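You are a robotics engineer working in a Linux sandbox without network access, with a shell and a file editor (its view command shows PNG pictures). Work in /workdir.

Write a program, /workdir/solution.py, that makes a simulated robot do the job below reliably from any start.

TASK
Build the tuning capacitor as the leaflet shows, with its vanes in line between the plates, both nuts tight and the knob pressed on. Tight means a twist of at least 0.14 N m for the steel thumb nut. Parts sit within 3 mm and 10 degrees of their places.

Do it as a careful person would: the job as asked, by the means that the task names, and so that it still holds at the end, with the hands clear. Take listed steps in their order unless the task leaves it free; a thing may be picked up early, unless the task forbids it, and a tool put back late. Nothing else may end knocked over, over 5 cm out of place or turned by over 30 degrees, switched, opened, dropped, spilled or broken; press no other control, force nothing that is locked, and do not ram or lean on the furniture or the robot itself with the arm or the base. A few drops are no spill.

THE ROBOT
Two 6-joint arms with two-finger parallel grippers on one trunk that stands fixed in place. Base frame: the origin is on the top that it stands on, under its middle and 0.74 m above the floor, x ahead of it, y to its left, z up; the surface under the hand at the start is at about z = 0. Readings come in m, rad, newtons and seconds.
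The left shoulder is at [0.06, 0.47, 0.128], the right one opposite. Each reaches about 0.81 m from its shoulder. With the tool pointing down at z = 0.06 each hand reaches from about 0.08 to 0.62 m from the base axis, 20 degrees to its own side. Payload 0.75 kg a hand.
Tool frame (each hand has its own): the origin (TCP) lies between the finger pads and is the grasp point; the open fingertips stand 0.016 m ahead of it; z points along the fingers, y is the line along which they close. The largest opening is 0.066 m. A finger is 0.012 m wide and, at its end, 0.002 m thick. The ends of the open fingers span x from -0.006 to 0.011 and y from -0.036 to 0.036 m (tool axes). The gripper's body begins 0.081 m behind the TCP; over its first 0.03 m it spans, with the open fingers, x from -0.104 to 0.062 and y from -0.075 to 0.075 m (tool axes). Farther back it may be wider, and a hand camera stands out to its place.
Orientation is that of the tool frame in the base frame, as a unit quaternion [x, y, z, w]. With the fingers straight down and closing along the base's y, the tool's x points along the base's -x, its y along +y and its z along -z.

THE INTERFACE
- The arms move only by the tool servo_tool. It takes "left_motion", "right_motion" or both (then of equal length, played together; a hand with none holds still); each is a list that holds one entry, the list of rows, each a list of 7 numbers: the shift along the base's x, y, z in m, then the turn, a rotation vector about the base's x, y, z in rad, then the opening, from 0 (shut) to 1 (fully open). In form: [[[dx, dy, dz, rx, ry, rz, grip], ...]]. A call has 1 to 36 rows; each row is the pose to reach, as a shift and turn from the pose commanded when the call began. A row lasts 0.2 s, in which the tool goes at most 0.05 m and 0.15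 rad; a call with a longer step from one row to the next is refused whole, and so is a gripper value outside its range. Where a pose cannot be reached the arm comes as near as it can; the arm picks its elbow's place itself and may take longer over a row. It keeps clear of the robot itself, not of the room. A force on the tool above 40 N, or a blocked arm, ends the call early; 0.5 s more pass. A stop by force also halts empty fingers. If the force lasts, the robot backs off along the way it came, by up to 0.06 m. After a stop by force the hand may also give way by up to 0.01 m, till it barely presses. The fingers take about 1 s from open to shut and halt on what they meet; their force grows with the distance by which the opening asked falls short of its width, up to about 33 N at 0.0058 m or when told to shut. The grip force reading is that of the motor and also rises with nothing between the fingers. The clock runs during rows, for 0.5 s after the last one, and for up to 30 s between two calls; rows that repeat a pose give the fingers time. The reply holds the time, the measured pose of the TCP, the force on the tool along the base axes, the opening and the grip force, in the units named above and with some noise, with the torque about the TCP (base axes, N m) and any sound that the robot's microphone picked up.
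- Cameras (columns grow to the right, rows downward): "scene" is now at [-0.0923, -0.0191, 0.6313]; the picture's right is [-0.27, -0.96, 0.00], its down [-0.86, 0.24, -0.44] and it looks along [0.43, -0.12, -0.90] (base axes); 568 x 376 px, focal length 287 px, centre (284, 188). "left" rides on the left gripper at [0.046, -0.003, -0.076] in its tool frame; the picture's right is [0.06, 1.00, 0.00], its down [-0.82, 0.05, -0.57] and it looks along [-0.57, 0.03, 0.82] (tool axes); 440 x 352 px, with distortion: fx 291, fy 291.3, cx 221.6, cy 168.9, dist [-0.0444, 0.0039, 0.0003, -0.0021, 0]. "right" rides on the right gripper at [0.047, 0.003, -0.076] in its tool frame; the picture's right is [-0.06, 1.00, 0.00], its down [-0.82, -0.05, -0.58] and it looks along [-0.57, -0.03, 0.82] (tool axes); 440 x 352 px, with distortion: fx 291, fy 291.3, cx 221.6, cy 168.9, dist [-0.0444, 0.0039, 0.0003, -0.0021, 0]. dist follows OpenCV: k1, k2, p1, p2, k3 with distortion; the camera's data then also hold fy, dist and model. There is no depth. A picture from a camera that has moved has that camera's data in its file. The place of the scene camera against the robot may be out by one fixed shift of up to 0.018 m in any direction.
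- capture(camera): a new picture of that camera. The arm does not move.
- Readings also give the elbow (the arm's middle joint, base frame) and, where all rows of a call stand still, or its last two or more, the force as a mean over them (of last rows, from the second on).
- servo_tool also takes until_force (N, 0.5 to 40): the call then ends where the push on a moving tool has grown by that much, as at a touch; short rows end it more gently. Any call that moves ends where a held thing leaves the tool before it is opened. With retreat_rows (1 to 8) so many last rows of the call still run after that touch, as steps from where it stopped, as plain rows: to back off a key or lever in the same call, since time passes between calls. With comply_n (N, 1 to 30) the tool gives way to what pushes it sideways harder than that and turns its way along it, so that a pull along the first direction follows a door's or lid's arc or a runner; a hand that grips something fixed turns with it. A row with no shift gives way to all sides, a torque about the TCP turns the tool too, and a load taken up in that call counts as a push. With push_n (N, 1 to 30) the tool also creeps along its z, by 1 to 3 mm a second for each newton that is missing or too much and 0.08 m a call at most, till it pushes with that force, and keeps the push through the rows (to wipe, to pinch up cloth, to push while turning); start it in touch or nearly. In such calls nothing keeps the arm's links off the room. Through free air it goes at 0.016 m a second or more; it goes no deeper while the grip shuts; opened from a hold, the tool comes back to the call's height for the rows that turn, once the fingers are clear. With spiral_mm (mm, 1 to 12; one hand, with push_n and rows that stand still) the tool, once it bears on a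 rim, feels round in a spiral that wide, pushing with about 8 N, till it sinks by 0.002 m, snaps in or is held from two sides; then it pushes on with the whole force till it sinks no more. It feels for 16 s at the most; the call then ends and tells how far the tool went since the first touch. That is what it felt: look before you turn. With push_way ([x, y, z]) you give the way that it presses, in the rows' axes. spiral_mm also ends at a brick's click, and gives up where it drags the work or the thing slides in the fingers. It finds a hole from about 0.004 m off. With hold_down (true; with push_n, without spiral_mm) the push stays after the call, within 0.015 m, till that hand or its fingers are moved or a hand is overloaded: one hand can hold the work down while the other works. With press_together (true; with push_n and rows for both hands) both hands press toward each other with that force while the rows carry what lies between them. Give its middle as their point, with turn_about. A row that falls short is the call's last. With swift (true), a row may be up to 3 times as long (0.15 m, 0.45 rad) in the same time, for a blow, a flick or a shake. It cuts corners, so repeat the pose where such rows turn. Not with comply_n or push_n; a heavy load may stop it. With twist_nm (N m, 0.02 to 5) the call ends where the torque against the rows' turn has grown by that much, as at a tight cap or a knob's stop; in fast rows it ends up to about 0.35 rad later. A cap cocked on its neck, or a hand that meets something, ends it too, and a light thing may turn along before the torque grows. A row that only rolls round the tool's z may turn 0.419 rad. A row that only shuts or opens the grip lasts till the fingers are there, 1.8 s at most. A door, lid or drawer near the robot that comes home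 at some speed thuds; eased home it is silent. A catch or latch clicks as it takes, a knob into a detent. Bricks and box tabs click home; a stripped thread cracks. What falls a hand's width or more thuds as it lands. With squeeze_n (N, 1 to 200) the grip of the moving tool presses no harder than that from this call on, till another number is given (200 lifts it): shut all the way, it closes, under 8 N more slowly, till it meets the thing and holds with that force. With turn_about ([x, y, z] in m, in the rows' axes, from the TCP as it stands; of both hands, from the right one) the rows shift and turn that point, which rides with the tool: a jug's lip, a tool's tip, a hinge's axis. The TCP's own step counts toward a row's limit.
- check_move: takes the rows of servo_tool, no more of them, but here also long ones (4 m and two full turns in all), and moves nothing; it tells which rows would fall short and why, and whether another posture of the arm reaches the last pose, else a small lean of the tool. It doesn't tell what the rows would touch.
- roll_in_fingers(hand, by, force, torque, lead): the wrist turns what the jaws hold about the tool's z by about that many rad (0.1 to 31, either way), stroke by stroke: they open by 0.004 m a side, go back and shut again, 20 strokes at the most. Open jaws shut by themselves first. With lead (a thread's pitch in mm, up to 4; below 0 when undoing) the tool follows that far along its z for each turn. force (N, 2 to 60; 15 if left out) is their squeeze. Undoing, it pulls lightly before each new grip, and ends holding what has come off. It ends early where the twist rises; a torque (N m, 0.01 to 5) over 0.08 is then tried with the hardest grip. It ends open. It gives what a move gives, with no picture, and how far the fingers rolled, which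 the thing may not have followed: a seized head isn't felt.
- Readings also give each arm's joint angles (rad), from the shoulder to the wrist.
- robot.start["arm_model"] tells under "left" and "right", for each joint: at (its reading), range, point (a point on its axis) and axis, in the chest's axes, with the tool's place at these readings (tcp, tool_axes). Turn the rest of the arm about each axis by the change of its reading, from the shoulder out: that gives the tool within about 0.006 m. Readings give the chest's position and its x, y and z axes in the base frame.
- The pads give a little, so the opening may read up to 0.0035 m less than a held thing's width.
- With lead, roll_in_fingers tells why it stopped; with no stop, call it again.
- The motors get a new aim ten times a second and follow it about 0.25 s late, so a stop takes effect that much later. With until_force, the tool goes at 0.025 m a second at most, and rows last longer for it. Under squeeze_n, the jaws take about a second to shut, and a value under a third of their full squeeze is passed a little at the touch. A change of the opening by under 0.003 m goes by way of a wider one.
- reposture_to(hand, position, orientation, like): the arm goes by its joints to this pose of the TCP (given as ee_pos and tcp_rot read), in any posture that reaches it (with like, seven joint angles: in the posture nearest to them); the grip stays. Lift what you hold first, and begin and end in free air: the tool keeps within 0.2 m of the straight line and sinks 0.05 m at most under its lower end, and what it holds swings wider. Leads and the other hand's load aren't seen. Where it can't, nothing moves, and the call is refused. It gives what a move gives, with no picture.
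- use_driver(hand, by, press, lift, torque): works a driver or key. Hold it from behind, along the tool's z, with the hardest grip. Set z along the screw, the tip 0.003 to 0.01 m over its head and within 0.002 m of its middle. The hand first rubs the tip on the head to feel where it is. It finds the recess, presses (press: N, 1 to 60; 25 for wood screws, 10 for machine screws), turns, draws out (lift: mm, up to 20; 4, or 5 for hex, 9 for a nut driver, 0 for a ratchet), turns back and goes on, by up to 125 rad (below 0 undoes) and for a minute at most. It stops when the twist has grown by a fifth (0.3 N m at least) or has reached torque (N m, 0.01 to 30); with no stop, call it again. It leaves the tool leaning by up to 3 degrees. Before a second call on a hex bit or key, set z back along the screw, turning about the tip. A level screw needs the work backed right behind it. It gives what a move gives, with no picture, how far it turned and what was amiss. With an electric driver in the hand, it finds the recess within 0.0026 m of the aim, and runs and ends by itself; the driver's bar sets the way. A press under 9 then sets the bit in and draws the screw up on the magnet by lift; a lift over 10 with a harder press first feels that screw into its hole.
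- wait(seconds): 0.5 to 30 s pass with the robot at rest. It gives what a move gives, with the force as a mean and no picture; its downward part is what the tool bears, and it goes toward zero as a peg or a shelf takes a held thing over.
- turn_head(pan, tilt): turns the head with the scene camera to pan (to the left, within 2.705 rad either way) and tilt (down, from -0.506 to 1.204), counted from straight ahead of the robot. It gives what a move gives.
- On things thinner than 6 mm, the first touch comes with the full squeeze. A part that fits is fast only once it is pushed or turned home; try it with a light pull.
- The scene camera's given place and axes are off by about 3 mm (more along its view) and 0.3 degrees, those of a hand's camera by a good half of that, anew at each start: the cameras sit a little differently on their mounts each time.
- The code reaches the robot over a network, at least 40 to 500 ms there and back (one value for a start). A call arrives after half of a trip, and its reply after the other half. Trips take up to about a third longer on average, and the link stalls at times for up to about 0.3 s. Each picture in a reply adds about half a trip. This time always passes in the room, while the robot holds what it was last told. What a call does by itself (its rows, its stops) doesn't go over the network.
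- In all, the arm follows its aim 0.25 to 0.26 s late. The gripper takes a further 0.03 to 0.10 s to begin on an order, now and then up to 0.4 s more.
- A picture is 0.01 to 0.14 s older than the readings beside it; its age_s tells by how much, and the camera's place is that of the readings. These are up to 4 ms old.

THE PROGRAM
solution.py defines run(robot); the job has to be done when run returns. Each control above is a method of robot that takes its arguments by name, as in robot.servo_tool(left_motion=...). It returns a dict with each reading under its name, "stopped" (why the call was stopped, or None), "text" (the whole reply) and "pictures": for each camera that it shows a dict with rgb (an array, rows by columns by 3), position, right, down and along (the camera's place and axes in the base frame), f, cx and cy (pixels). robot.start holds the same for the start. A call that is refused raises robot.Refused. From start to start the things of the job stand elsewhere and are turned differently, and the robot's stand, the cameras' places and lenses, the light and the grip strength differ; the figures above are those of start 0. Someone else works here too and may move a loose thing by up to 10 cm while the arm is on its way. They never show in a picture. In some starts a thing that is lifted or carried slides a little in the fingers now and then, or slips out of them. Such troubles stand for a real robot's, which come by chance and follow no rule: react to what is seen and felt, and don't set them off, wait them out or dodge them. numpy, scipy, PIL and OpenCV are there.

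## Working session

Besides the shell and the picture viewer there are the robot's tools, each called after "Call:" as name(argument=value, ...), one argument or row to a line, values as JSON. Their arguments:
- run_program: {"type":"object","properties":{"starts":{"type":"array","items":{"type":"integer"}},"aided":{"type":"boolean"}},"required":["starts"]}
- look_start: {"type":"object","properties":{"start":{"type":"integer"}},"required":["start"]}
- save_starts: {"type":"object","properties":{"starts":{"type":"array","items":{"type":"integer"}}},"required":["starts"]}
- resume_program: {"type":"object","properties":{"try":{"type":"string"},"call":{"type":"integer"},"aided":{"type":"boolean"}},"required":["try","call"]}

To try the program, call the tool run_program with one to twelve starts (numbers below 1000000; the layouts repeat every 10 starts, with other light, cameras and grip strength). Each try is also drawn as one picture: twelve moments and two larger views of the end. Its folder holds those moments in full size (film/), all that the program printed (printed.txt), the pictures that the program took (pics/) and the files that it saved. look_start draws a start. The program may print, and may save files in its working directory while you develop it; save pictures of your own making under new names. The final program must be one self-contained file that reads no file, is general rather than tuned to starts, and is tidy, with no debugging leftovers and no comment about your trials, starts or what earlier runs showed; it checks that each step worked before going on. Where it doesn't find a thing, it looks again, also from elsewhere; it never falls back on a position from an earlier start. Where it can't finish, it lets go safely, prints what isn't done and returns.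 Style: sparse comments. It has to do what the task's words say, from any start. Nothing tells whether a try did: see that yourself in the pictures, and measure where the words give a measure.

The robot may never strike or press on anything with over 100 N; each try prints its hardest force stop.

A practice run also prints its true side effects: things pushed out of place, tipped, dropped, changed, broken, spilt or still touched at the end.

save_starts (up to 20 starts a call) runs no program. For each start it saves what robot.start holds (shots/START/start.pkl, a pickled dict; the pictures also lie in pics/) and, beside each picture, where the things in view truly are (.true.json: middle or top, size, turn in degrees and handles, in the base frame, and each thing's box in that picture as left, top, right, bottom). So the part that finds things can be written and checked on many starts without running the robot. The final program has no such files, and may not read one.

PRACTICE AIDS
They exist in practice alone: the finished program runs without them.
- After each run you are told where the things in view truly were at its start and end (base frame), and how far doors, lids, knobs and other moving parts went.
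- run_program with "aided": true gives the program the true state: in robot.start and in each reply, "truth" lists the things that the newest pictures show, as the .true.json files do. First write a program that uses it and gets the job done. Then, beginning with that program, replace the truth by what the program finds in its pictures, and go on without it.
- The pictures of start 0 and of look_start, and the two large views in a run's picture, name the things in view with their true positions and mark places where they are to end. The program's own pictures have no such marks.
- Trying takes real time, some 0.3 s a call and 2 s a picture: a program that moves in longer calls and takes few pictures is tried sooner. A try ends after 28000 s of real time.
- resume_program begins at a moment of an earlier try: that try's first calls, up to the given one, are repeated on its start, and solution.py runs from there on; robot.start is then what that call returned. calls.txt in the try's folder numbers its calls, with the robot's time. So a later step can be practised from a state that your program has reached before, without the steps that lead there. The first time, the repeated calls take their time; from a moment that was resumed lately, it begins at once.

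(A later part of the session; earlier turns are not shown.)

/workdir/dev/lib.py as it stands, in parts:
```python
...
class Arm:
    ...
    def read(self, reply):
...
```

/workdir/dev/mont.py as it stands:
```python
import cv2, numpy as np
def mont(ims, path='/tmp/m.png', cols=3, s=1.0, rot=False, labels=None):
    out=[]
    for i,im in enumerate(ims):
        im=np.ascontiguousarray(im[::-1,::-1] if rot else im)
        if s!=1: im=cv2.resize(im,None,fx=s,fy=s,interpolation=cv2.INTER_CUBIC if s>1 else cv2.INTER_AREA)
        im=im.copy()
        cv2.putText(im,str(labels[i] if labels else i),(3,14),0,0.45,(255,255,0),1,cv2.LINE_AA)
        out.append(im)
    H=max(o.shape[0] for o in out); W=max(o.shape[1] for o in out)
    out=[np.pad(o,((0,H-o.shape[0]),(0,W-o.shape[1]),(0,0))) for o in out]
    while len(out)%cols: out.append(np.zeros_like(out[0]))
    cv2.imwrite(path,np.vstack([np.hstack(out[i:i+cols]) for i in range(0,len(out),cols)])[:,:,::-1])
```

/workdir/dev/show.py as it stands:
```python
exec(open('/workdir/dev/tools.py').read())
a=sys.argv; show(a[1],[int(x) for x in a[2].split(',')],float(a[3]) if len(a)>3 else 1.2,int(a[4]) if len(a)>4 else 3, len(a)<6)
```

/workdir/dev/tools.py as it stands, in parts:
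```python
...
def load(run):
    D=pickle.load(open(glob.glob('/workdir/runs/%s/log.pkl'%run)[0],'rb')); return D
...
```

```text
start 41: the program ran to its end; ended at 2019 s after 1157 calls; force stops 0; side effects: none; picture: runs/018_start41/film.png
truly, at the start (base frame, m): square shaft middle [0.329, -0.192, 0.068], turned -90.0 degrees; fixed plate middle [0.099, 0.144, 0.02], turned -90.0 degrees; brass sleeve middle [0.305, -0.232, 0.016], turned -112.0 degrees; brass sleeve middle [0.244, -0.384, 0.007], turned 177.0 degrees; fixed plate middle [0.179, 0.144, 0.02], turned -90.0 degrees; brass sleeve middle [0.039, -0.293, 0.007], turned 155.0 degrees; brass sleeve middle [0.103, -0.233, 0.016], turned 119.0 degrees; fixed plate middle [0.259, 0.144, 0.02], turned -90.0 degrees; brass sleeve middle [0.121, -0.196, 0.016], turned -170.0 degrees; brass sleeve middle [0.07, -0.19, 0.016], turned -59.0 degrees; fixed plate middle [0.339, 0.144, 0.02], turned -90.0 degrees; brass sleeve middle [0.394, -0.326, 0.006], turned -83.0 degrees; brass sleeve middle [0.36, -0.163, 0.016], turned 39.0 degrees; copper vane middle [0.109, -0.302, 0.017], turned -90.0 degrees; copper vane middle [0.197, -0.302, 0.017], turned -90.0 degrees; copper vane middle [0.285, -0.302, 0.017], turned -90.0 degrees
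truly, at the end (base frame, m): square shaft middle [0.174, -0.065, 0.074], turned 179.0 degrees; fixed plate middle [0.208, -0.065, 0.04], turned -90.0 degrees; brass sleeve middle [0.202, -0.121, 0.048], turned 69.0 degrees; fixed plate middle [0.208, -0.065, 0.056], turned -90.0 degrees; brass sleeve middle [0.202, -0.009, 0.096], turned 76.0 degrees; brass sleeve middle [0.202, -0.121, 0.064], turned 68.0 degrees; fixed plate middle [0.208, -0.065, 0.072], turned -90.0 degrees; fixed plate middle [0.208, -0.064, 0.088], turned -90.0 degrees; brass sleeve middle [0.202, -0.121, 0.096], turned 22.0 degrees; copper vane middle [0.192, -0.066, 0.054], turned -91.0 degrees; copper vane middle [0.192, -0.065, 0.07], turned -91.0 degrees; copper vane middle [0.193, -0.065, 0.086], turned -91.0 degrees; white end plate middle [0.192, -0.065, 0.106], turned -90.0 degrees; steel thumb nut middle [0.202, -0.009, 0.116], turned 178.0 degrees; steel thumb nut middle [0.202, -0.121, 0.116], turned -107.0 degrees; tuning knob middle [0.175, -0.065, 0.127], turned -62.0 degrees
.02 -0.   -0.11  0.41 -2.09  0.  ] in foot [-16.79   0.29 119.83]
[1142 1994s]    move z 138.7 miss [ 0.47  0.45 -0.5   2.83 -3.16 -0.93] F [0.6 2.4 6.7]
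[1143 1994s]   held v288 0.87 w33.6 at [ 2.41 -0.03 20.74] by [ 0.02  0.01 -0.09 -0.04 -1.59 -0.  ] in foot [-16.47   0.8  108.81]
[1144 1997s]    bear 8 z 137.3 F [0.2 0.1 8. ]
[1145 1998s]    bear 11 z 137.1 F [-1.1 -6.5  8.3]
[1146 2000s] !! servo_tool None ['heard: snap']
[1146 2000s]    bear 14 z 136.0 F [-0.7 -2.1 14.3]
[1147 2002s]    bear 10 z 135.9 F [-0.9 -7.3  9.7]
[1148 2004s]    bear 0 z 135.8 F [ 2.4 11.8  4.6]
[1149 2005s]    jaws 44.6 force 0.1
[1153 2010s]   cal v289 True 0.85 n124 cost 0.1 top moved [ 0.19 -0.15 -0.01] 
[1153 2010s]   INSPECT v289 0.88 n80 [ 0.42 -0.27  0.49  3.3   9.02 -0.  ]
[1153 2010s] STEP 20 line
[1153 2010s] CHECKPOINT 1153
[1156 2013s]   cal v290 True 0.84 n128 cost 0.7 top moved [-0.05 -0.13 -0.03] 
[1156 2013s]   NOTE VANES v290 0.95 n64 -1.4
BUILT
real 4991.075771331787 cpu 182.385790515
------------------------------------------------------------------------------------------------------------------------------------------------------------------------------------------------------------------------------------------------------------------------------------------------------------------------------------------------------------------------------------------------------------------------------------------------------------------------------------------------------------------------------------------------------------------------------------------------------------------------------------------------------------------------------------------------------------------------------------------------------------------------------------------------------------------------------------------------------------------------------------------------------------------------------------------------------------------------------------------------------------------------------------------------------------------------------------------------------------------------------------------------------------------------------------------------------------------------------------------------------------------------------------------------------------------------------------------------------------------------------------------------------------------------------------------------------------------------------------------------------------------------------------------------------------

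start 44: the program ran to its end; ended at 1674 s after 1081 calls; force stops 0; side effects: none; picture: runs/018_start44/film.png
truly, at the start (base frame, m): square shaft middle [0.329, -0.192, 0.068], turned -90.0 degrees; fixed plate middle [0.099, 0.144, 0.02], turned -90.0 degrees; brass sleeve middle [0.187, -0.439, 0.007], turned -146.0 degrees; brass sleeve middle [0.049, -0.219, 0.007], turned -91.0 degrees; fixed plate middle [0.179, 0.144, 0.02], turned -90.0 degrees; brass sleeve middle [0.341, -0.255, 0.016], turned -33.0 degrees; brass sleeve middle [0.357, -0.341, 0.016], turned 109.0 degrees; fixed plate middle [0.259, 0.144, 0.02], turned -90.0 degrees; brass sleeve middle [0.396, -0.307, 0.007], turned 150.0 degrees; brass sleeve middle [0.028, -0.304, 0.007], turned 96.0 degrees; fixed plate middle [0.339, 0.144, 0.02], turned -90.0 degrees; brass sleeve middle [-0.02, -0.124, 0.007], turned -61.0 degrees; brass sleeve middle [0.04, -0.247, 0.007], turned 174.0 degrees; copper vane middle [0.109, -0.302, 0.017], turned -90.0 degrees; copper vane middle [0.197, -0.302, 0.017], turned -90.0 degrees; copper vane middle [0.285, -0.302, 0.017], turned -90.0 degrees
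truly, at the end (base frame, m): square shaft middle [0.174, -0.067, 0.074], turned 179.0 degrees; fixed plate middle [0.208, -0.067, 0.04], turned -90.0 degrees; brass sleeve middle [0.201, -0.123, 0.064], turned 154.0 degrees; fixed plate middle [0.207, -0.066, 0.056], turned -90.0 degrees; brass sleeve middle [0.201, -0.123, 0.048], turned -23.0 degrees; fixed plate middle [0.208, -0.067, 0.072], turned -90.0 degrees; brass sleeve middle [0.201, -0.122, 0.096], turned 21.0 degrees; fixed plate middle [0.207, -0.067, 0.088], turned -90.0 degrees; brass sleeve middle [0.202, -0.011, 0.096], turned 141.0 degrees; copper vane middle [0.191, -0.067, 0.054], turned -91.0 degrees; copper vane middle [0.192, -0.067, 0.07], turned -91.0 degrees; copper vane middle [0.192, -0.067, 0.086], turned -91.0 degrees; white end plate middle [0.191, -0.067, 0.106], turned -91.0 degrees; steel thumb nut middle [0.201, -0.01, 0.116], turned -123.0 degrees; steel thumb nut middle [0.201, -0.122, 0.116], turned -175.0 degrees; tuning knob middle [0.174, -0.067, 0.127], turned -67.0 degrees
2 -0.02 -0.03  1.3  -2.07 -0.  ] in foot [-16.93  -0.39 120.11]
[1066 1652s]    move z 141.1 miss [-0.15 -0.44  2.29  3.62 -3.39 -0.3 ] F [1.1 1.5 5.6]
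[1067 1652s]   held v280 0.90 w32.0 at [ 1.84 -0.13 20.78] by [-0.92  0.03 -0.17  1.24  1.31  0.02] in foot [-15.88  -0.39 111.38]
[1068 1654s]    bear 8 z 138.0 F [-1.9 -3.2  1.3]
[1069 1655s]    bear 11 z 136.7 F [-1.9 -8.1  7.1]
[1070 1657s] !! servo_tool None ['heard: snap']
[1070 1657s]    bear 14 z 135.8 F [ 2.2  6.2 18.9]
[1071 1659s]    bear 10 z 135.8 F [ 3.1  9.8 18.4]
[1072 1660s]    bear 0 z 136.2 F [-1.5 -3.  -4.3]
[1073 1661s]    jaws 44.4 force 0.0
[1077 1666s]   cal v281 True 0.80 n126 cost 0.4 top moved [-0.52 -0.28 -0.02] 
[1077 1666s]   INSPECT v281 0.84 n80 [ 0.32 -0.55  0.31  4.91  1.12  0.  ]
[1077 1666s] STEP 20 line
[1077 1666s] CHECKPOINT 1077
[1080 1668s]   cal v282 True 0.82 n129 cost 0.1 top moved [-0.    0.05 -0.01] 
[1080 1668s]   NOTE VANES v282 0.97 n64 -0.6
BUILT
real 4606.94304728508 cpu 194.026619833
------------------------------------------------------------------------------------------------------------------------------------------------------------------------------------------------------------------------------------------------------------------------------------------------------------------------------------------------------------------------------------------------------------------------------------------------------------------------------------------------------------------------------------------------------------------------------------------------------------------------------------------------------------------------------------------------------------------------------------------------------------------------------------------------------------------------------------------------------------------------------------------------------------------------------------------------------------------------------------------------------------------------------------------------------------------------------------------------------------------------------------------------------------------------------------------------------------------------------------------------------------------------------------------------------------------------------------------------------------------------------------------------------------------------------------------------------------------------------------------------------------------------------------------------------------

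start 46: the program ran to its end; ended at 1935 s after 1119 calls; force stops 0; side effects: none; picture: runs/018_start46/film.png
truly, at the start (base frame, m): square shaft middle [0.329, -0.192, 0.068], turned -90.0 degrees; fixed plate middle [0.099, 0.144, 0.02], turned -90.0 degrees; brass sleeve middle [0.362, -0.167, 0.016], turned -97.0 degrees; brass sleeve middle [0.155, -0.195, 0.016], turned 67.0 degrees; fixed plate middle [0.179, 0.144, 0.02], turned -90.0 degrees; brass sleeve middle [0.4, -0.238, 0.007], turned -94.0 degrees; brass sleeve middle [0.277, -0.216, 0.016], turned 79.0 degrees; fixed plate middle [0.259, 0.144, 0.02], turned -90.0 degrees; brass sleeve middle [0.376, -0.321, 0.016], turned 87.0 degrees; brass sleeve middle [0.339, -0.315, 0.016], turned -54.0 degrees; fixed plate middle [0.339, 0.144, 0.02], turned -90.0 degrees; brass sleeve middle [0.094, 0.044, 0.016], turned -151.0 degrees; brass sleeve middle [0.047, -0.142, 0.007], turned 101.0 degrees; copper vane middle [0.109, -0.302, 0.017], turned -90.0 degrees; copper vane middle [0.197, -0.302, 0.017], turned -90.0 degrees; copper vane middle [0.285, -0.302, 0.017], turned -90.0 degrees
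truly, at the end (base frame, m): square shaft middle [0.174, -0.066, 0.074], turned 179.0 degrees; fixed plate middle [0.207, -0.066, 0.04], turned -90.0 degrees; fixed plate middle [0.207, -0.067, 0.056], turned -90.0 degrees; brass sleeve middle [0.201, -0.123, 0.08], turned -68.0 degrees; fixed plate middle [0.207, -0.066, 0.072], turned -90.0 degrees; brass sleeve middle [0.201, -0.122, 0.048], turned -97.0 degrees; brass sleeve middle [0.201, -0.122, 0.064], turned 123.0 degrees; fixed plate middle [0.207, -0.067, 0.088], turned -90.0 degrees; copper vane middle [0.191, -0.067, 0.054], turned -91.0 degrees; copper vane middle [0.192, -0.067, 0.07], turned -91.0 degrees; copper vane middle [0.192, -0.067, 0.086], turned -91.0 degrees; white end plate middle [0.191, -0.067, 0.106], turned -91.0 degrees; steel thumb nut middle [0.201, -0.01, 0.116], turned 169.0 degrees; steel thumb nut middle [0.201, -0.122, 0.116], turned -110.0 degrees; tuning knob middle [0.174, -0.067, 0.127], turned -65.0 degrees; orange t-shirt middle [0.278, 0.398, 0.051], its own corners (two of the hem, then the upper outer ends) [[0.279, 0.484, 0.001], [0.25, 0.446, 0.002], [0.187, 0.32, 0.001], [0.207, 0.464, 0.001]], the middle of its top edge [0.241, 0.344, 0.077], 11% lying open
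[-0.03 -0.01 -0.03  0.3  -1.85 -0.  ] in foot [-16.62   0.22 119.71]
[1104 1909s]    move z 140.7 miss [ 0.16 -0.    2.88  9.87 -3.87 -0.86] F [0.5 2.3 6.1]
[1105 1909s]   held v285 0.84 w32.8 at [ 4.69 -0.24 20.13] by [ 0.08 -0.02 -0.06  1.01  0.69  0.01] in foot [-16.33  -0.04 111.63]
[1106 1912s]    bear 8 z 138.1 F [0.4 2.4 6.6]
[1107 1914s]    bear 11 z 135.7 F [ 2.   4.6 12.1]
[1108 1915s] !! servo_tool None ['heard: snap']
[1108 1915s]    bear 14 z 134.7 F [ 1.   0.5 14.9]
[1109 1917s]    bear 10 z 134.9 F [-1.7 -6.   6.8]
[1110 1919s]    bear 0 z 135.0 F [-0.3 -2.  -4.1]
[1111 1921s]    jaws 43.5 force 0.0
[1115 1926s]   cal v286 True 0.86 n126 cost 0.2 top moved [-0.28  0.22  0.02] 
[1115 1926s]   INSPECT v286 0.89 n80 [ 0.26 -0.57  0.49  6.13  3.13  0.  ]
[1115 1926s] STEP 20 line
[1115 1926s] CHECKPOINT 1115
[1118 1929s]   cal v287 True 0.83 n130 cost 2.4 top moved [0.23 0.14 0.06] 
[1118 1929s]   NOTE VANES v287 1.00 n63 -0.9
BUILT
real 4800.891234397888 cpu 188.653104404
---------------------------------------------------------------------------------------------------------------------------------------------------------------------------------------------------------------------------------------------------------------------------------------------------------------------------------------------------------------------------------------------------------------------------------------------------------------------------------------------------------------------------------------------------------------------------------------------------------------------------------------------------------------------------------------------------------------------------------------------------------------------------------------------------------------------------------------------------------------------------------------------------------------------------------------------------------------------------------------------------------------------------------------------------------------------------------------------------------------------------------------------------------------------------------------------------------------------------------------------------------------------------------------------------------------------------------------------------------------------------------------------------------------------------------------------------------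---------------------------------------------------------------------------------------------------
```

```bash
cd /workdir; python3 dev/events.py 018 | grep -vE "heard: snap|BUILT|VANES" | sed -e 's/friction.*//' | cut -c1-125
```

```text
== 32
  0 shaft   [53 128s] cal v19 True 0.88 n374 cost 9.4 top moved [-0.3 0.58 -0.07] NOTE foot by [ 1.22 0.45 0.06 -0.08 -0.18 1
  4 sleeve  [214 359s] refine v68 0.00 n71 [ 349.92 -335.79 8.33] b
  4 sleeve  [214 359s] NOTE grasp failed
  17 nut    [883 1435s] NOTE tighten 0.21333333333333335 
  18 nut    [1011 1719s] NOTE tighten 0.22333333333333336 
== 33
  4 sleeve  [223 320s] refine v68 0.00 n70 [ 326.24 -222.41 8.08] b
  4 sleeve  [223 320s] NOTE grasp failed
  17 nut    [905 1298s] NOTE tighten 0.24 
  18 nut    [1038 1563s] NOTE tighten 0.21666666666666667 
== 34
  2 vane    [137 218s] !! servo_tool stopped in row 9 (right hand): the held thing left the tool; the commanded pose is now t
  2 vane    the vane slipped out of the fingers
  2 vane    [141 224s] NOTE seek vane [ 87.23 -288.43]
  2 vane    [165 280s] held v51 0.88 w18.5 by [ -1. 0. -0. -12. -132. 1.]
  7 sleeve  [368 526s] approach v116 right [ 43.64 -217.02 0. ] ('lying sleeve', (0.84), ([ 42.32, -217.04, -0.39]), -1)
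  7 sleeve  [383 543s] RELAY right lying sleeve lean 0
  7 sleeve  [399 566s] approach v121 right [ 120.89 -269.17 9. ] ('lying sleeve', (0.74), ([ 119.45, -269.99, 8.36]), -16)
  7 sleeve  [410 579s] held v124 0.95 w12.1 by [-0. 0. 4. -8. 86. 11.]
  7 sleeve  [411 581s] RELAY right lying sleeve lean -35
  10 vane   [574 791s] !! servo_tool stopped in row 9 (right hand): the held thing left the tool; the commanded pose is now t
  10 vane   the vane slipped out of the fingers
  10 vane   [578 796s] NOTE seek vane [ 172.95 -298.67]
  10 vane   [608 866s] held v176 0.38 w18.5 by [ 0. -0. 0. 1. -2. -5.]
  10 vane   [610 867s] held v177 0.41 w18.5 by [-0. 0. -0. 0. 0. 7.]
  10 vane   [616 874s] held v178 0.47 w18.5 by [-1. -0. 5. 12. 45. 4.]
  13 plate  [761 1059s] held v226 0.84 w41.8 by [ 1. 0. 3. -4. 72. -1.]
  17 nut    [1022 1497s] NOTE tighten 0.21666666666666667 
  18 nut    [1140 1748s] NOTE tighten 0.22 
  20 line   [1192 1815s] NOTE regrip [0. 0. 0. 0. 0. 0.]
== 35
  0 shaft   [52 130s] cal v19 True 0.86 n371 cost 9.9 top moved [-0.1 0.79 -0.04] NOTE foot by [ 1.27 0.39 0.13 -0.2 -0.18 2.
  8 sleeve  [378 639s] refine v120 0.06 n71 [ 391.96 -321.4 -0.36] 
  8 sleeve  [378 639s] NOTE grasp failed
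  15 sleeve [677 1162s] approach v206 right [ 47.2 -269.19 0. ] ('lying sleeve', (0.91), ([ 45.74, -267.68, -0.7 ]), 0)
  15 sleeve [689 1182s] RELAY right lying sleeve lean -35
  17 nut    [910 1621s] NOTE tighten 0.23 
  18 nut    [1033 1888s] NOTE tighten 0.21333333333333335 
== 36
  0 shaft   [54 126s] cal v19 True 0.82 n376 cost 14.3 top moved [ 0.24 -0.82 -0.07] NOTE foot by [-1.52 -0.47 -0.12 0.17 0.2
  4 sleeve  [227 359s] held v71 0.41 w12.1 by [-0. -0. -0. -1. 2. 0.]
  5 plate   [271 417s] held v84 0.88 w41.7 by [ 1. -0. 3. -2. 60. 7.]
  5 plate   [273 420s] held v85 0.93 w41.7 by [ 0. 0. 3. 1. 82. 0.]
  7 sleeve  [344 509s] approach v108 right [ 364.96 -167.77 9. ] None
  8 sleeve  [414 633s] held v129 0.39 w12.1 by [ 0. -0. 0. -0. -1. 0.]
  15 sleeve [674 984s] approach v207 right [ 404.85 -239.63 0. ] ('lying sleeve', (0.77), ([ 401.44, -241.16, -6.53]), 178)
  15 sleeve [686 1000s] RELAY right lying sleeve lean -35
  17 nut    [809 1175s] held v241 0.41 w19.4 by [ 0. 0. 0. -0. 1. -0.]
  17 nut    [907 1400s] NOTE tighten 0.22333333333333336 
  18 nut    [1036 1679s] NOTE tighten 0.21 
  18 nut    [1042 1687s] cal v270 True 0.96 n89 cost 2.1 top moved [-0.32 -1.39 -0.05] NOTE foot by [-0.33 -1.35 -0. 0.01 0.0
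== 37
  0 shaft   [55 117s] held v19 0.64 w7.1 by [ 4. -0. 5. 4. 60. 1.]
  0 shaft   [55 117s] cal v19 True 0.85 n366 cost 11.9 top moved [-0.18 0.82 -0.02] NOTE foot by [ 1.51 0.51 0.12 -0.17 -0.21
  0 shaft   [64 129s] held v21 0.86 w7.2 by [ -4. -3. 1. 41. -61. 9.]
  4 sleeve  [264 378s] NOTE regrip [ -0.39 0.06 2.91 -8.59 -5.33 2879.78]
  6 vane    [338 469s] refine v100 0.01 n97 [ 180.27 -300.97 9.49] 
  6 vane    [338 469s] NOTE grasp failed
  12 sleeve [620 818s] !! servo_tool stopped in row 4 (right hand): the force on the tool passed its limit at 47 N (the readi
  12 sleeve the right arm did not arrive: stopped in row 4 (right hand): the force on the tool passed its limit at 47 N (the 
  12 sleeve [624 824s] NOTE seek sleeve [ 233.3 -439.56]
  12 sleeve [665 896s] held v195 0.38 w12.2 by [-0. 0. -0. 0. -1. 0.]
  12 sleeve [667 898s] held v196 0.36 w12.2 by [-0. -0. -0. -0. -1. 0.]
  14 sleeve [722 973s] approach v211 right [401.26 -37.34 0. ] ('lying sleeve', (0.77), ([399.24, -35.51, -0.41]), 12)
  14 sleeve [734 990s] RELAY right lying sleeve lean -22
  16 end plate [841 1144s] !! servo_tool stopped in row 8 (right hand): the held thing left the tool; the commanded pose is n
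  16 end plate the end plate slipped out of the fingers
  16 end plate [845 1150s] NOTE seek end plate [324.87 -60.19]
  16 end plate [866 1187s] !! servo_tool None ['heard: thud']
  16 end plate the end plate slipped out of the fingers
  16 end plate [870 1193s] NOTE seek end plate [322.89 -60.58]
  17 nut    [1033 1479s] NOTE tighten 0.20333333333333337 
  17 nut    [1058 1511s] NOTE tighten 0.20666666666666667 
  17 nut    [1081 1538s] NOTE tighten 0.20666666666666667 
  17 nut    [1095 1555s] NOTE tighten 0.21666666666666667 
  18 nut    [1131 1606s] held v290 0.72 w21.0 by [ 1. 0. -2. 7. 108. -0.]
  18 nut    [1239 1830s] NOTE tighten 0.20000000000000004 
  18 nut    [1263 1859s] NOTE tighten 0.15666666666666668 
  18 nut    [1287 1887s] NOTE tighten 0.17666666666666667 
  18 nut    [1310 1915s] NOTE tighten 0.19000000000000003 
== 38
  1 plate   [89 186s] held v29 0.89 w41.9 by [ 1. -0. 3. -6. 74. 3.]
  8 sleeve  [420 690s] held v125 0.39 w13.1 by [-0. 0. -0. 1. -2. -0.]
  8 sleeve  [424 694s] held v127 0.94 w12.4 by [ -3. 0. -2. 0. -138. 0.]
  17 nut    [898 1531s] NOTE tighten 0.21999999999999997 
  18 nut    [1021 1812s] NOTE tighten 0.21333333333333335 
== 39
  0 shaft   [52 116s] cal v19 True 0.81 n376 cost 8.4 top moved [-0.26 0.58 -0.01] NOTE foot by [ 1.33 0.42 0.07 -0.06 -0.16 
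  9 plate   [423 579s] !! servo_tool stopped in row 8 (left hand): the held thing left the tool; the commanded pose is now th
  9 plate   the plate slipped out of the fingers
  9 plate   [427 585s] NOTE seek plate [254.08 180.06]
  9 plate   [437 620s] approach v138 left [331.74 180.03 15.9 ] ('plate', (1.0), ([329.04, 146.37, 17.58]), 0)
  10 vane   [494 688s] !! servo_tool stopped in row 8 (right hand): the held thing left the tool; the commanded pose is now t
  10 vane   the vane slipped out of the fingers
  10 vane   [498 693s] NOTE seek vane [ 265.81 -301.21]
  10 vane   [512 730s] refine v159 0.01 n97 [ 199.6 -308.24 9.52] 
  10 vane   [512 730s] NOTE grasp failed
  10 vane   [535 779s] !! servo_tool stopped in row 8 (right hand): the held thing left the tool; the commanded pose is now t
  12 sleeve [649 951s] held v199 0.36 w13.0 by [ 0. -0. 0. -1. 1. 0.]
  15 sleeve [768 1098s] held v232 0.66 w12.3 by [-1. -0. 7. 9. 32. 0.]
  15 sleeve [778 1112s] !! servo_tool stopped in row 6 (right hand): the held thing left the tool; the commanded pose is now 
  15 sleeve the sleeve slipped out of the fingers
  17 nut    [950 1412s] NOTE tighten 0.19833333333333333 
  17 nut    [966 1434s] NOTE tighten 0.23500000000000001 
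  18 nut    [1089 1688s] NOTE tighten 0.21666666666666667 
== 40
  4 sleeve  [225 344s] held v71 0.41 w12.3 by [ 0. 0. 0. 1. -1. 0.]
  17 nut    [856 1240s] NOTE tighten 0.23500000000000001 
  18 nut    [965 1468s] NOTE tighten 0.21333333333333335 
== 41
  9 plate   [462 743s] held v137 0.86 w42.1 by [ 1. 0. 3. -1. 79. -1.]
  15 sleeve [692 1097s] approach v205 right [ 400.01 -328.39 0. ] ('lying sleeve', (0.89), ([ 395.98, -326.49, -0.68]), -173)
  15 sleeve [704 1113s] !! servo_tool stopped in row 4 (right hand): the held thing left the tool; the commanded pose is now 
  15 sleeve the lying sleeve slipped out of the fingers
  15 sleeve [708 1124s] NOTE seek sleeve [ 395.87 -323.63]
  15 sleeve [718 1146s] approach v212 right [ 395.54 -320.76 -0.68] ('lying sleeve', (0.88), ([ 395.89, -320.95, -0.68]), 5)
  15 sleeve [730 1163s] RELAY right lying sleeve lean 0
  17 nut    [974 1637s] NOTE tighten 0.22666666666666668 
  18 nut    [1106 1935s] NOTE tighten 0.22333333333333336 
== 44
  11 sleeve [508 677s] approach v157 right [ 43.37 -216.83 0. ] ('lying sleeve', (0.59), ([ 46.61, -217.23, -0.21]), 0)
  11 sleeve [517 687s] jaws 4.5 force 32.8
  11 sleeve [517 687s] NOTE grasp failed
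  11 sleeve [528 725s] approach v162 right [ 43.2 -216.54 0. ] ('lying sleeve', (0.7), ([ 42.13, -216.81, -0.83]), 0)
  11 sleeve [539 738s] RELAY right lying sleeve lean -22
  17 nut    [909 1340s] NOTE tighten 0.22 
  18 nut    [1031 1604s] NOTE tighten 0.2166666666666667 
== 46
  0 shaft   [52 123s] cal v19 True 0.86 n375 cost 12.2 top moved [ 0.26 -0.81 -0.09] NOTE foot by [-1.68 -0.51 -0.1 0.14 0.24
  6 vane    [302 489s] !! servo_tool stopped in row 9 (right hand): the held thing left the tool; the commanded pose is now t
  6 vane    the vane slipped out of the fingers
  6 vane    [306 495s] NOTE seek vane [ 180.24 -300.83]
  14 sleeve [658 1037s] refine v202 0.47 n70 [ 48.11 -140.55 -0.95]
  15 sleeve [693 1090s] approach v212 right [ 404.03 -238.56 0. ] ('lying sleeve', (0.86), ([ 402.93, -242.11, -0.87]), 175)
  15 sleeve [705 1108s] RELAY right lying sleeve lean -35
  17 nut    [920 1538s] NOTE tighten 0.20666666666666667 
  17 nut    [940 1567s] NOTE tighten 0.24666666666666667 
  18 nut    [1067 1851s] NOTE tighten 0.22666666666666668 
```

```bash
cd /workdir; f=runs/018_start37/printed.txt; awk '/STEP 12 /{p=1} /\[65[0-9] /{p=0} p' $f | grep -v "survey\|truth" | cut -c1-230; echo; awk '/STEP 16 /{p=1} /\[87[0-9] /{p=0} p' $f | grep -v "survey\|truth" | cut -c1-170 | tail -32
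```

```text
[602 791s] STEP 12 sleeve
[602 791s] CHECKPOINT 602
[606 801s]   sighted v181 sleeve(230,-439,0,0.96) lying sleeve(239,-450,0,0.55)
[609 803s]   confirm v182 0.83 z -1.4 sleeve(230,-440,0,0.85) tilt 0.0 
[609 803s]   approach v182 right [ 234.02 -443.48    0.  ] ('sleeve', np.float32(0.85), array([ 230.48, -440.61,   -0.92]), 0)
[610 803s]   grasp right sleeve(230,-440,0,0.85) yaw 45 lean 0
[613 809s]   refine v183 0.63 n70 [ 230.67 -441.38    1.04] by [ 0.18 -0.77  1.96 -0.47 -1.65 -0.  ]
[615 811s]   refine v184 0.81 n72 [ 231.07 -441.65    1.02] by [ 0.4  -0.27 -0.01  0.1  -1.72 -0.  ]
[619 816s]    settle n=3 miss 0.56 dz 0.2
[620 818s] !! servo_tool stopped in row 4 (right hand): the force on the tool passed its limit at 47 N (the readings are from after the stop); the commanded pose is now the measured one []
[620 818s]    move z 31.1 miss [ 0.89  0.67  9.62  0.83  3.34 -4.44] F [-1.  -1.9  5.4]
the right arm did not arrive: stopped in row 4 (right hand): the force on the tool passed its limit at 47 N (the readings are from after the stop); the commanded pose is now the measured one
[621 819s]    jaws 35.3 force 0.0
[624 824s] scene v185 
[624 824s] NOTE seek sleeve [ 233.3  -439.56]
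[627 850s]   sighted v186 sleeve(227,-436,0,0.94) lying sleeve(229,-449,0,0.55) lying sleeve(246,-348,9,0.52)
[628 850s] check right hand would fall short: row 24, 25, 26 (row 24: the arm would meet the robot's body; short by 0.014 m and
[629 850s] check right hand would fall short: row 19, 20, 21 (row 19: the arm would meet the robot's body; short by 0.011 m and
[630 850s] check right hand would fall short: row 23 (row 23: the arm would meet the robot's body; short by 0.006 m and 0.0 rad
[631 850s] check right hand would fall short: row 22, 23, 24 (row 22: the arm would meet the robot's body; short by 0.006 m and
[632 850s] check right hand would fall short: row 26, 27, 28 (row 26: the arm would meet the robot's body; short by 0.005 m and
[636 859s]   sighted v187 sleeve(227,-435,0,0.90) lying sleeve(239,-442,0,0.57)
[639 861s]   confirm v188 0.82 z 0.3 sleeve(227,-436,0,0.81) tilt 0.0 
[639 861s]   approach v188 right [ 227.36 -436.19   -0.84] ('sleeve', np.float32(0.81), array([ 227.12, -436.27,   -0.93]), 0)
[640 861s] check right hand would fall short: row 13, 14, 15 (row 13: the arm would meet the robot's body; short by 0.006 m and
[641 861s] check right hand would fall short: row 9, 10 (row 9: the arm would meet the robot's body; short by 0.014 m and 0.0 r
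[642 861s]   grasp right sleeve(227,-436,0,0.81) yaw 90 lean 0
[645 867s]   refine v189 0.83 n70 [ 227.91 -436.95   -1.02] by [ 0.79 -0.68 -0.09 -0.32 -1.87  0.  ]
[647 869s]   refine v190 0.85 n71 [ 227.56 -436.33   -0.44] by [-0.35  0.61  0.59 -1.46  0.69  0.  ]
[648 871s]    settle n=0 miss 0.76 dz -0.4
[649 872s]    settle n=0 miss 0.35 dz 0.7

[823 1123s] STEP 16 end plate
[823 1123s] CHECKPOINT 823
[827 1129s]   sighted v237 end plate(334,-63,20,1.00)
[830 1132s]   confirm v238 1.00 z 20.4 end plate(334,-63,20,1.00) tilt 0.0 
[830 1132s]   approach v238 right [336.3 -64.7  19.6] ('end plate', np.float32(1.0), array([334.89, -63.68,  20.18]), 0)
[831 1132s]   grasp right end plate(334,-63,20,1.00) yaw 90 lean 0
[834 1135s]   refine v239 1.00 n122 [335.58 -63.62  19.98] by [ 0.69  0.06 -0.19 -1.48 -0.33 -0.77]
[836 1136s]   refine v240 0.98 n112 [335.77 -63.5   19.95] by [ 0.18  0.12 -0.03 -0.43  0.25  0.08]
[837 1138s]    settle n=0 miss 0.35 dz 1.1
[838 1139s]    settle n=0 miss 0.57 dz -0.3
[839 1141s]    jaws 57.7 force 22.2
[840 1141s]   held v241 0.95 w57.7 at [  2.6  -10.04  14.1 ] by [ 0.11 -0.04  0.07 -0.8   0.08  0.56] in foot [142.03  -0.4   10.33]
[841 1144s] !! servo_tool stopped in row 8 (right hand): the held thing left the tool; the commanded pose is now the measured one []
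[841 1144s]    move z 161.7 miss [-1.4   0.88 -6.78 -5.13  6.39  3.52] F [5.9 9.6 5.3]
the end plate slipped out of the fingers
[842 1145s]    jaws 66.1 force 0.1
[845 1150s] scene v242 
[845 1150s] NOTE seek end plate [324.87 -60.19]
[848 1166s]   sighted v243 end plate(332,-64,20,1.00) end plate(400,-67,0,0.53)
[852 1172s]   sighted v244 end plate(332,-64,20,1.00)
[855 1175s]   confirm v245 1.00 z 20.4 end plate(333,-64,20,1.00) tilt 0.0 
[855 1175s]   approach v245 right [332.77 -64.66  20.08] ('end plate', np.float32(1.0), array([333.23, -64.66,  20.18]), 0)
[856 1175s]   grasp right end plate(333,-64,20,1.00) yaw 90 lean 0
[859 1178s]   refine v246 1.00 n122 [333.84 -64.87  20.05] by [ 0.61 -0.2  -0.13 -1.44 -0.19 -1.09]
[861 1180s]   refine v247 0.99 n112 [334.01 -64.55  19.86] by [ 0.17  0.32 -0.2  -0.93 -0.32  0.04]
[862 1182s]    settle n=0 miss 0.99 dz 0.2
[863 1183s]    settle n=0 miss 0.83 dz 0.9
[864 1184s]    jaws 57.7 force 21.9
[865 1184s]   held v248 0.96 w57.7 at [  2.88 -10.06  14.45] by [ 0.41 -0.06  0.06 -0.8   0.09  2.11] in foot [139.9   -1.33  10.31]
[866 1187s] !! servo_tool None ['heard: thud']
the end plate slipped out of the fingers
[867 1188s]    jaws 66.0 force 0.1
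```

```bash
cd /workdir; python3 dev/show.py 018_start37 181,182,183,184,185,190 1.2 3; cat > /tmp/a.py <<'EOF'
exec(open('/workdir/dev/tools.py').read())
D=load('018_start37')
for r in D['raw']:
    if 616<=r['call']<=621 or r['call'] in (649,650,651):
        x=r['r']; print(r['call'], x['right_ee_pos'], x['right_wrist_force'], x['right_torque'], x['right_grip_width'], x['right_joint angles'], len(r['kw']['right_motion'][0]))
EOF
python3 /tmp/a.py
```

```text
616 [0.2321, -0.4465, 0.0325] [1.3, -1.2, 7.9] [-0.01, 0.34, -0.06] 0.0229 [0.201, -0.36, 0.0, 2.651, -0.075, 0.864, -0.607] 5
617 [0.2325, -0.4468, 0.0326] [-5.4, 0.3, -4.4] [-0.08, 0.03, 0.05] 0.0229 [0.201, -0.36, 0.0, 2.649, -0.077, 0.864, -0.618] 3
618 [0.2335, -0.4465, 0.0333] [-6.0, 0.0, -6.3] [0.02, -0.33, 0.08] 0.0229 [0.199, -0.36, 0.0, 2.646, -0.075, 0.864, -0.616] 3
619 [0.2343, -0.4454, 0.0342] [-2.4, -2.2, 2.0] [-0.01, 0.25, 0.0] 0.0229 [0.204, -0.358, 0.0, 2.642, -0.075, 0.867, -0.606] 3
620 [0.2347, -0.4448, 0.0294] [-1.0, -1.9, 5.4] [0.26, -0.14, -0.06] 0.0277 [0.206, -0.34, 0.0, 2.648, -0.073, 0.845, -0.604] 4
621 [0.2348, -0.4446, 0.0296] [-1.3, -1.9, -0.3] [0.12, -0.18, -0.02] 0.0353 [0.208, -0.34, 0.0, 2.648, -0.075, 0.845, -0.599] 1
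649 [0.2286, -0.439, 0.0191] [1.2, -0.3, 8.3] [-0.07, 0.38, -0.05] 0.0228 [0.244, -0.323, 0.0, 2.683, -0.077, 0.792, -1.354] 4
650 [0.2284, -0.4388, 0.0183] [1.1, -0.6, 13.1] [-0.11, 0.43, -0.05] 0.0129 [0.244, -0.321, 0.0, 2.684, -0.077, 0.787, -1.354] 1
```

View /tmp/m.png

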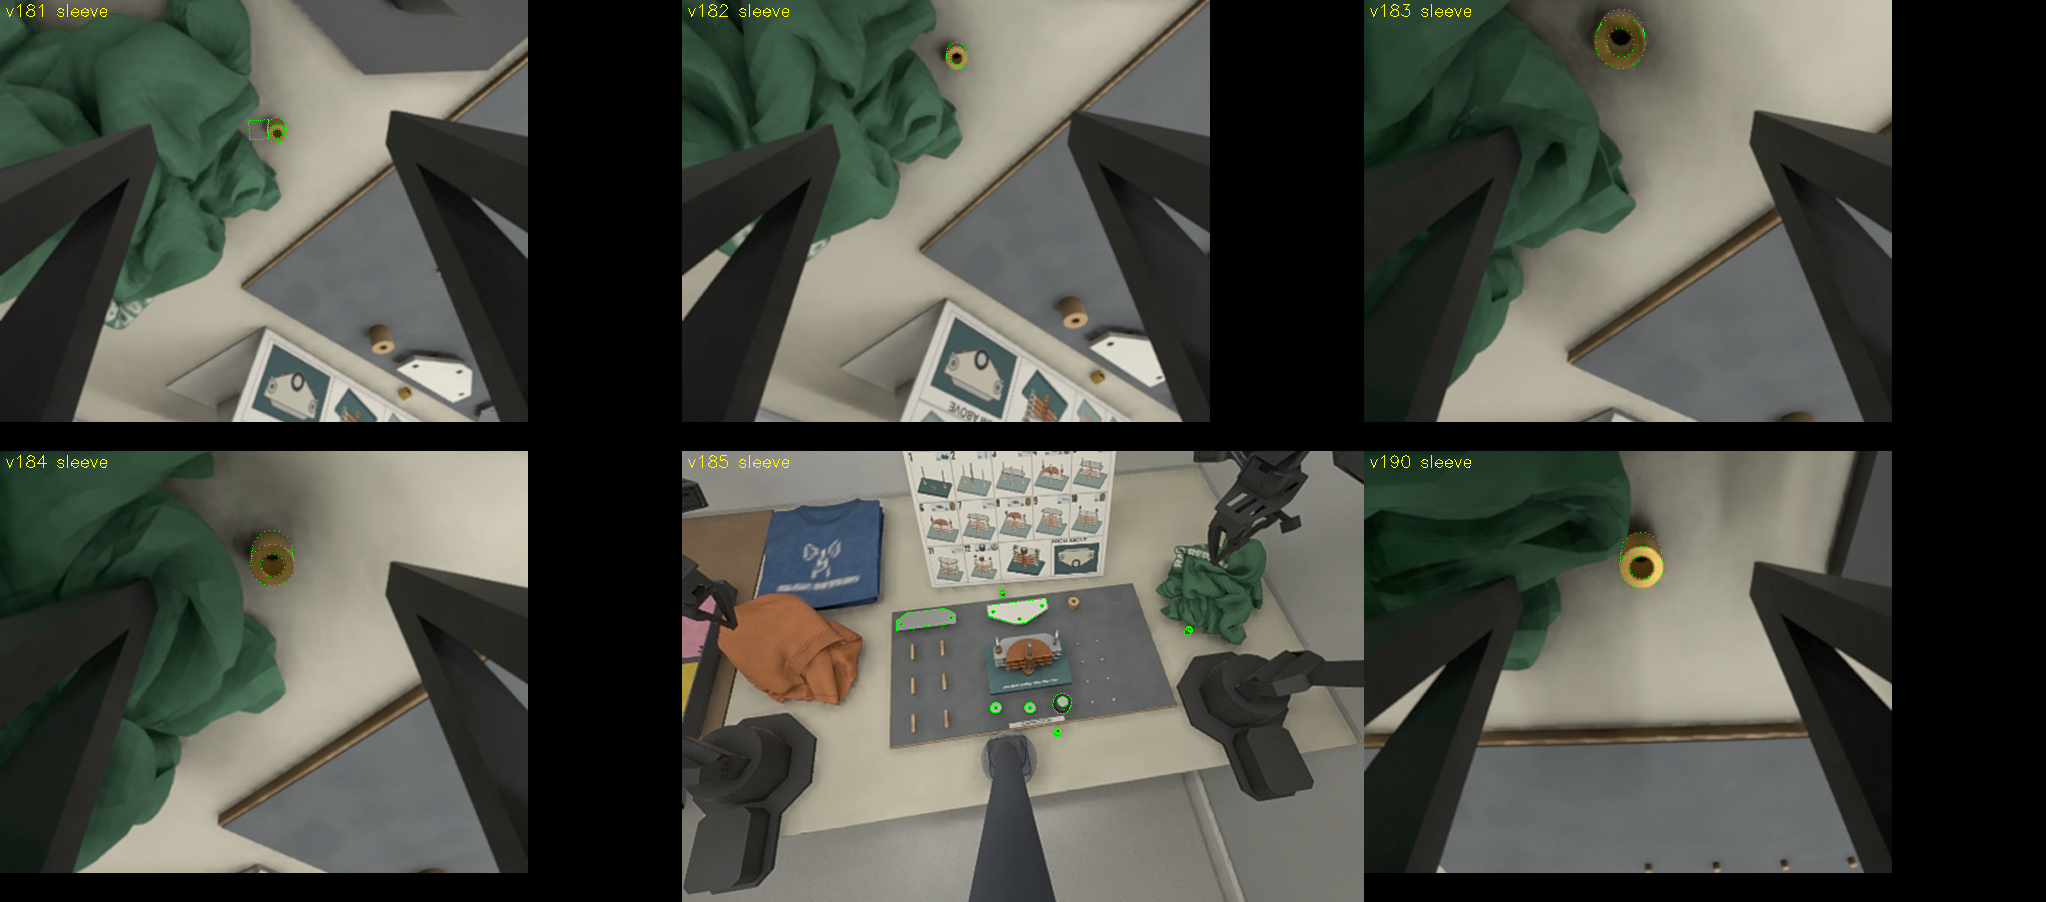

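```bash
cd /workdir; p(){ awk -v a=$2 -v b=$3 '{n=substr($1,2)+0; if ($1 ~ /^\[/) on=(n>=a && n<=b)} on' runs/018_start$1/printed.txt | grep -v "survey\|truth\|  cal v\|CHECK" | sed -e 's/np.float32//; s/  */ /g' | cut -c1-150; echo; }; p 37 50 72; p 37 244 268; p 44 503 518; p 36 334 346
```

```text
[50 107s] held v18 0.87 w7.1 at [ 2.04 0.25 76.39] by [-0.18 0.25 0.08 -2.78 -5.81 19.85] in foot [ 137.21 -128.63 1.21]
[55 117s] held v19 0.64 w7.1 at [ 5.69 0.19 81.22] by [ 3.65 -0.07 4.83 3.73 60.42 0.53] in foot [-21.1 0.72 138.99]
[57 120s] held v20 0.78 w7.1 at [ 4.23 0.4 83.21] by [ -1.46 0.21 1.99 -3.37 -32.1 -3.94] in foot [-14.81 -0.89 39.73]
[57 120s] hover right end 7.5 yaw 1 q [ 1.34 0.25 1.57 -0.13 1.31 1.32]
[62 127s] settle n=5 miss 1.72 dz 0.6
[63 129s] move z 122.5 miss [-0.73 2.52 8.95 24.18 -8.14 -1.33] F [ 1.3 6.1 15.5]
[64 129s] held v21 0.86 w7.2 at [ 0.53 -2.75 83.84] by [ -3.7 -3.14 0.63 40.65 -60.96 8.76] in foot [-13.56 1.3 29.3 ]
[65 130s] move z 123.4 miss [-0.75 0.51 -0.62 -0.94 -1.71 0.09] F [ 3. 9.8 -4.9]
[66 130s] held v22 0.87 w7.1 at [-0.3 -1.55 83.88] by [ -0.82 1.2 0.03 -16.42 -9.36 6.16] in foot [-17.21 1.94 30.33]
[71 137s] settle n=5 miss 1.17 dz 0.4
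[72 138s] move z 114.7 miss [ 0.58 -0.15 0.62 -6.35 -1.46 0.67] F [0.1 1.6 5.8]

[246 359s] held v73 0.70 w12.6 at [ 1.29 -0.29 19.97] by [ 0.04 -0.41 0.03 -2.06 -1.49 0. ] in foot [ 10.16 -54.51 141.89]
[248 361s] held v74 0.68 w12.6 at [ 1.3 -0.35 20. ] by [ 0.01 -0.06 0.03 -0.52 -1.24 0.01] in foot [ 11.07 -54.31 126.31]
[248 361s] hover right end 31.9 yaw -45 q [ 1.2 0.11 1.69 -0.07 1.36 1.96]
[249 363s] settle n=1 miss 0.46 dz 0.5
[250 365s] move z 138.1 miss [-0.25 0.31 0.75 -3.31 3.81 0.92] F [0.5 2.2 5.7]
[251 365s] held v75 0.60 w12.2 at [ 0.81 -0.27 19.96] by [-0.49 0.08 -0.04 0.34 0.74 -0. ] in foot [ 10.88 -55.56 108.7 ]
[252 367s] move z 115.8 miss [-0.02 -0.36 0.47 1.57 -0.95 -4.22] F [1. 1.8 6. ]
[253 367s] held v76 0.83 w12.2 at [ 0.63 -0.14 19.95] by [-0.18 0.13 -0.01 0.19 -0.07 0. ] in foot [ 11.15 -55.58 86.39]
[254 369s] move z 94.4 miss [ 0.09 -0.71 1.11 -0.54 0.49 -5.5 ] F [0.4 1.8 6.7]
[255 369s] held v77 0.92 w12.2 at [ 0.58 -0.11 19.95] by [-0.05 0.03 0. 0.03 -0.37 0. ] in foot [ 10.8 -56.32 64.86]
[256 371s] move z 72.3 miss [ 0.28 -0.46 0.97 3.74 -1.97 2.85] F [0.2 3.5 5.4]
[257 371s] held v78 0.91 w12.2 at [ 0.65 -0.01 19.96] by [ 0.07 0.1 0.01 0.5 1.25 -0.01] in foot [ 11.25 -56.01 43.17]
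[258 373s] move z 62.6 miss [ 0.59 -1.18 1.34 4.55 -0.85 0.96] F [-0.1 2.8 5.5]
[259 373s] held v79 0.92 w12.2 at [ 0.62 -0.01 19.96] by [-0.02 -0. 0. 0.36 0.89 -0. ] in foot [ 11.13 -56.34 33.15]
[260 374s] jaws 22.3 force 0.1
[264 378s] INSPECT v80 0.75 n57 [ 0.4 0.04 2.91 -4.41 5.39 -0. ]
[264 378s] NOTE regrip [ -0.39 0.06 2.91 -8.59 -5.33 2879.78]
[266 387s] settle n=0 miss 0.66 dz 1.4

[505 674s] sighted v156 sleeve(33,-244,0,0.90) lying sleeve(46,-217,0,0.71) lying sleeve(41,-231,0,0.64)
[508 677s] confirm v157 0.56 z -3.4 lying sleeve(46,-217,0,0.59) tilt 0.0 
[508 677s] approach v157 right [ 43.37 -216.83 0. ] ('lying sleeve', (0.59), array([ 46.61, -217.23, -0.21]), 0)
[509 677s] grasp right lying sleeve(46,-217,0,0.59) yaw 0 lean 0
[512 681s] refine v158 0.51 n56 [ 46.26 -216.94 -0.86] by [-0.34 0.28 -0.65 -0.07 -0.17 -5.32]
[514 682s] refine v159 0.53 n56 [ 46.03 -216.83 -1.79] by [-0.24 0.11 -0.93 -0.03 0.69 -1.9 ]
[515 684s] settle n=0 miss 0.36 dz -0.7
[516 686s] settle n=0 miss 0.23 dz 0.3
[517 687s] jaws 4.5 force 32.8
[517 687s] NOTE grasp failed
[518 689s] jaws 23.2 force 0.0

[334 495s] INSPECT v105 0.91 n73 [ 0.37 -0.25 -0.3 3.21 27.25 0.29]
[334 495s] STEP 7 sleeve
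[338 503s] sighted v106
[341 505s] sighted v107
[344 509s] sighted v108
[344 509s] approach v108 right [ 364.96 -167.77 9. ] None
[346 516s] scene v109 
```

```bash
cd /workdir; ls; ls src dev; wc -l src/*; diff -r src /tmp/src_018 && echo same
```

```text
dev
pics
runs
shots
solution.py
src
start0
dev:
an1.py
an10.py
an11.py
an12.py
an13.py
an2.pkl
an2.py
an3.py
an4.py
an5.py
an6.py
an7.py
an8.py
an9.py
base0.py
build.py
drop.py
dry.py
events.py
exp1.py
exp2.py
exp3.py
exp4.py
exp5.py
exp6.py
exp7.py
exp_nut.py
full.py
geo1.py
geo2.pkl
geo2.py
geo3.py
geo4.py
heldcrops.py
heldseq.py
hooks.py
kin0.py
lib.py
mkres.py
mont.py
probe_body.py
show.py
t_all.py
t_shaft.py
tools.py
vis0.py

src:
10_math.py
20_vision.py
30_arm.py
40_parts.py
50_world.py
60_skills.py
70_build.py
  102 src/10_math.py
  344 src/20_vision.py
  319 src/30_arm.py
  111 src/40_parts.py
  415 src/50_world.py
  317 src/60_skills.py
  287 src/70_build.py
 1895 total
same
```

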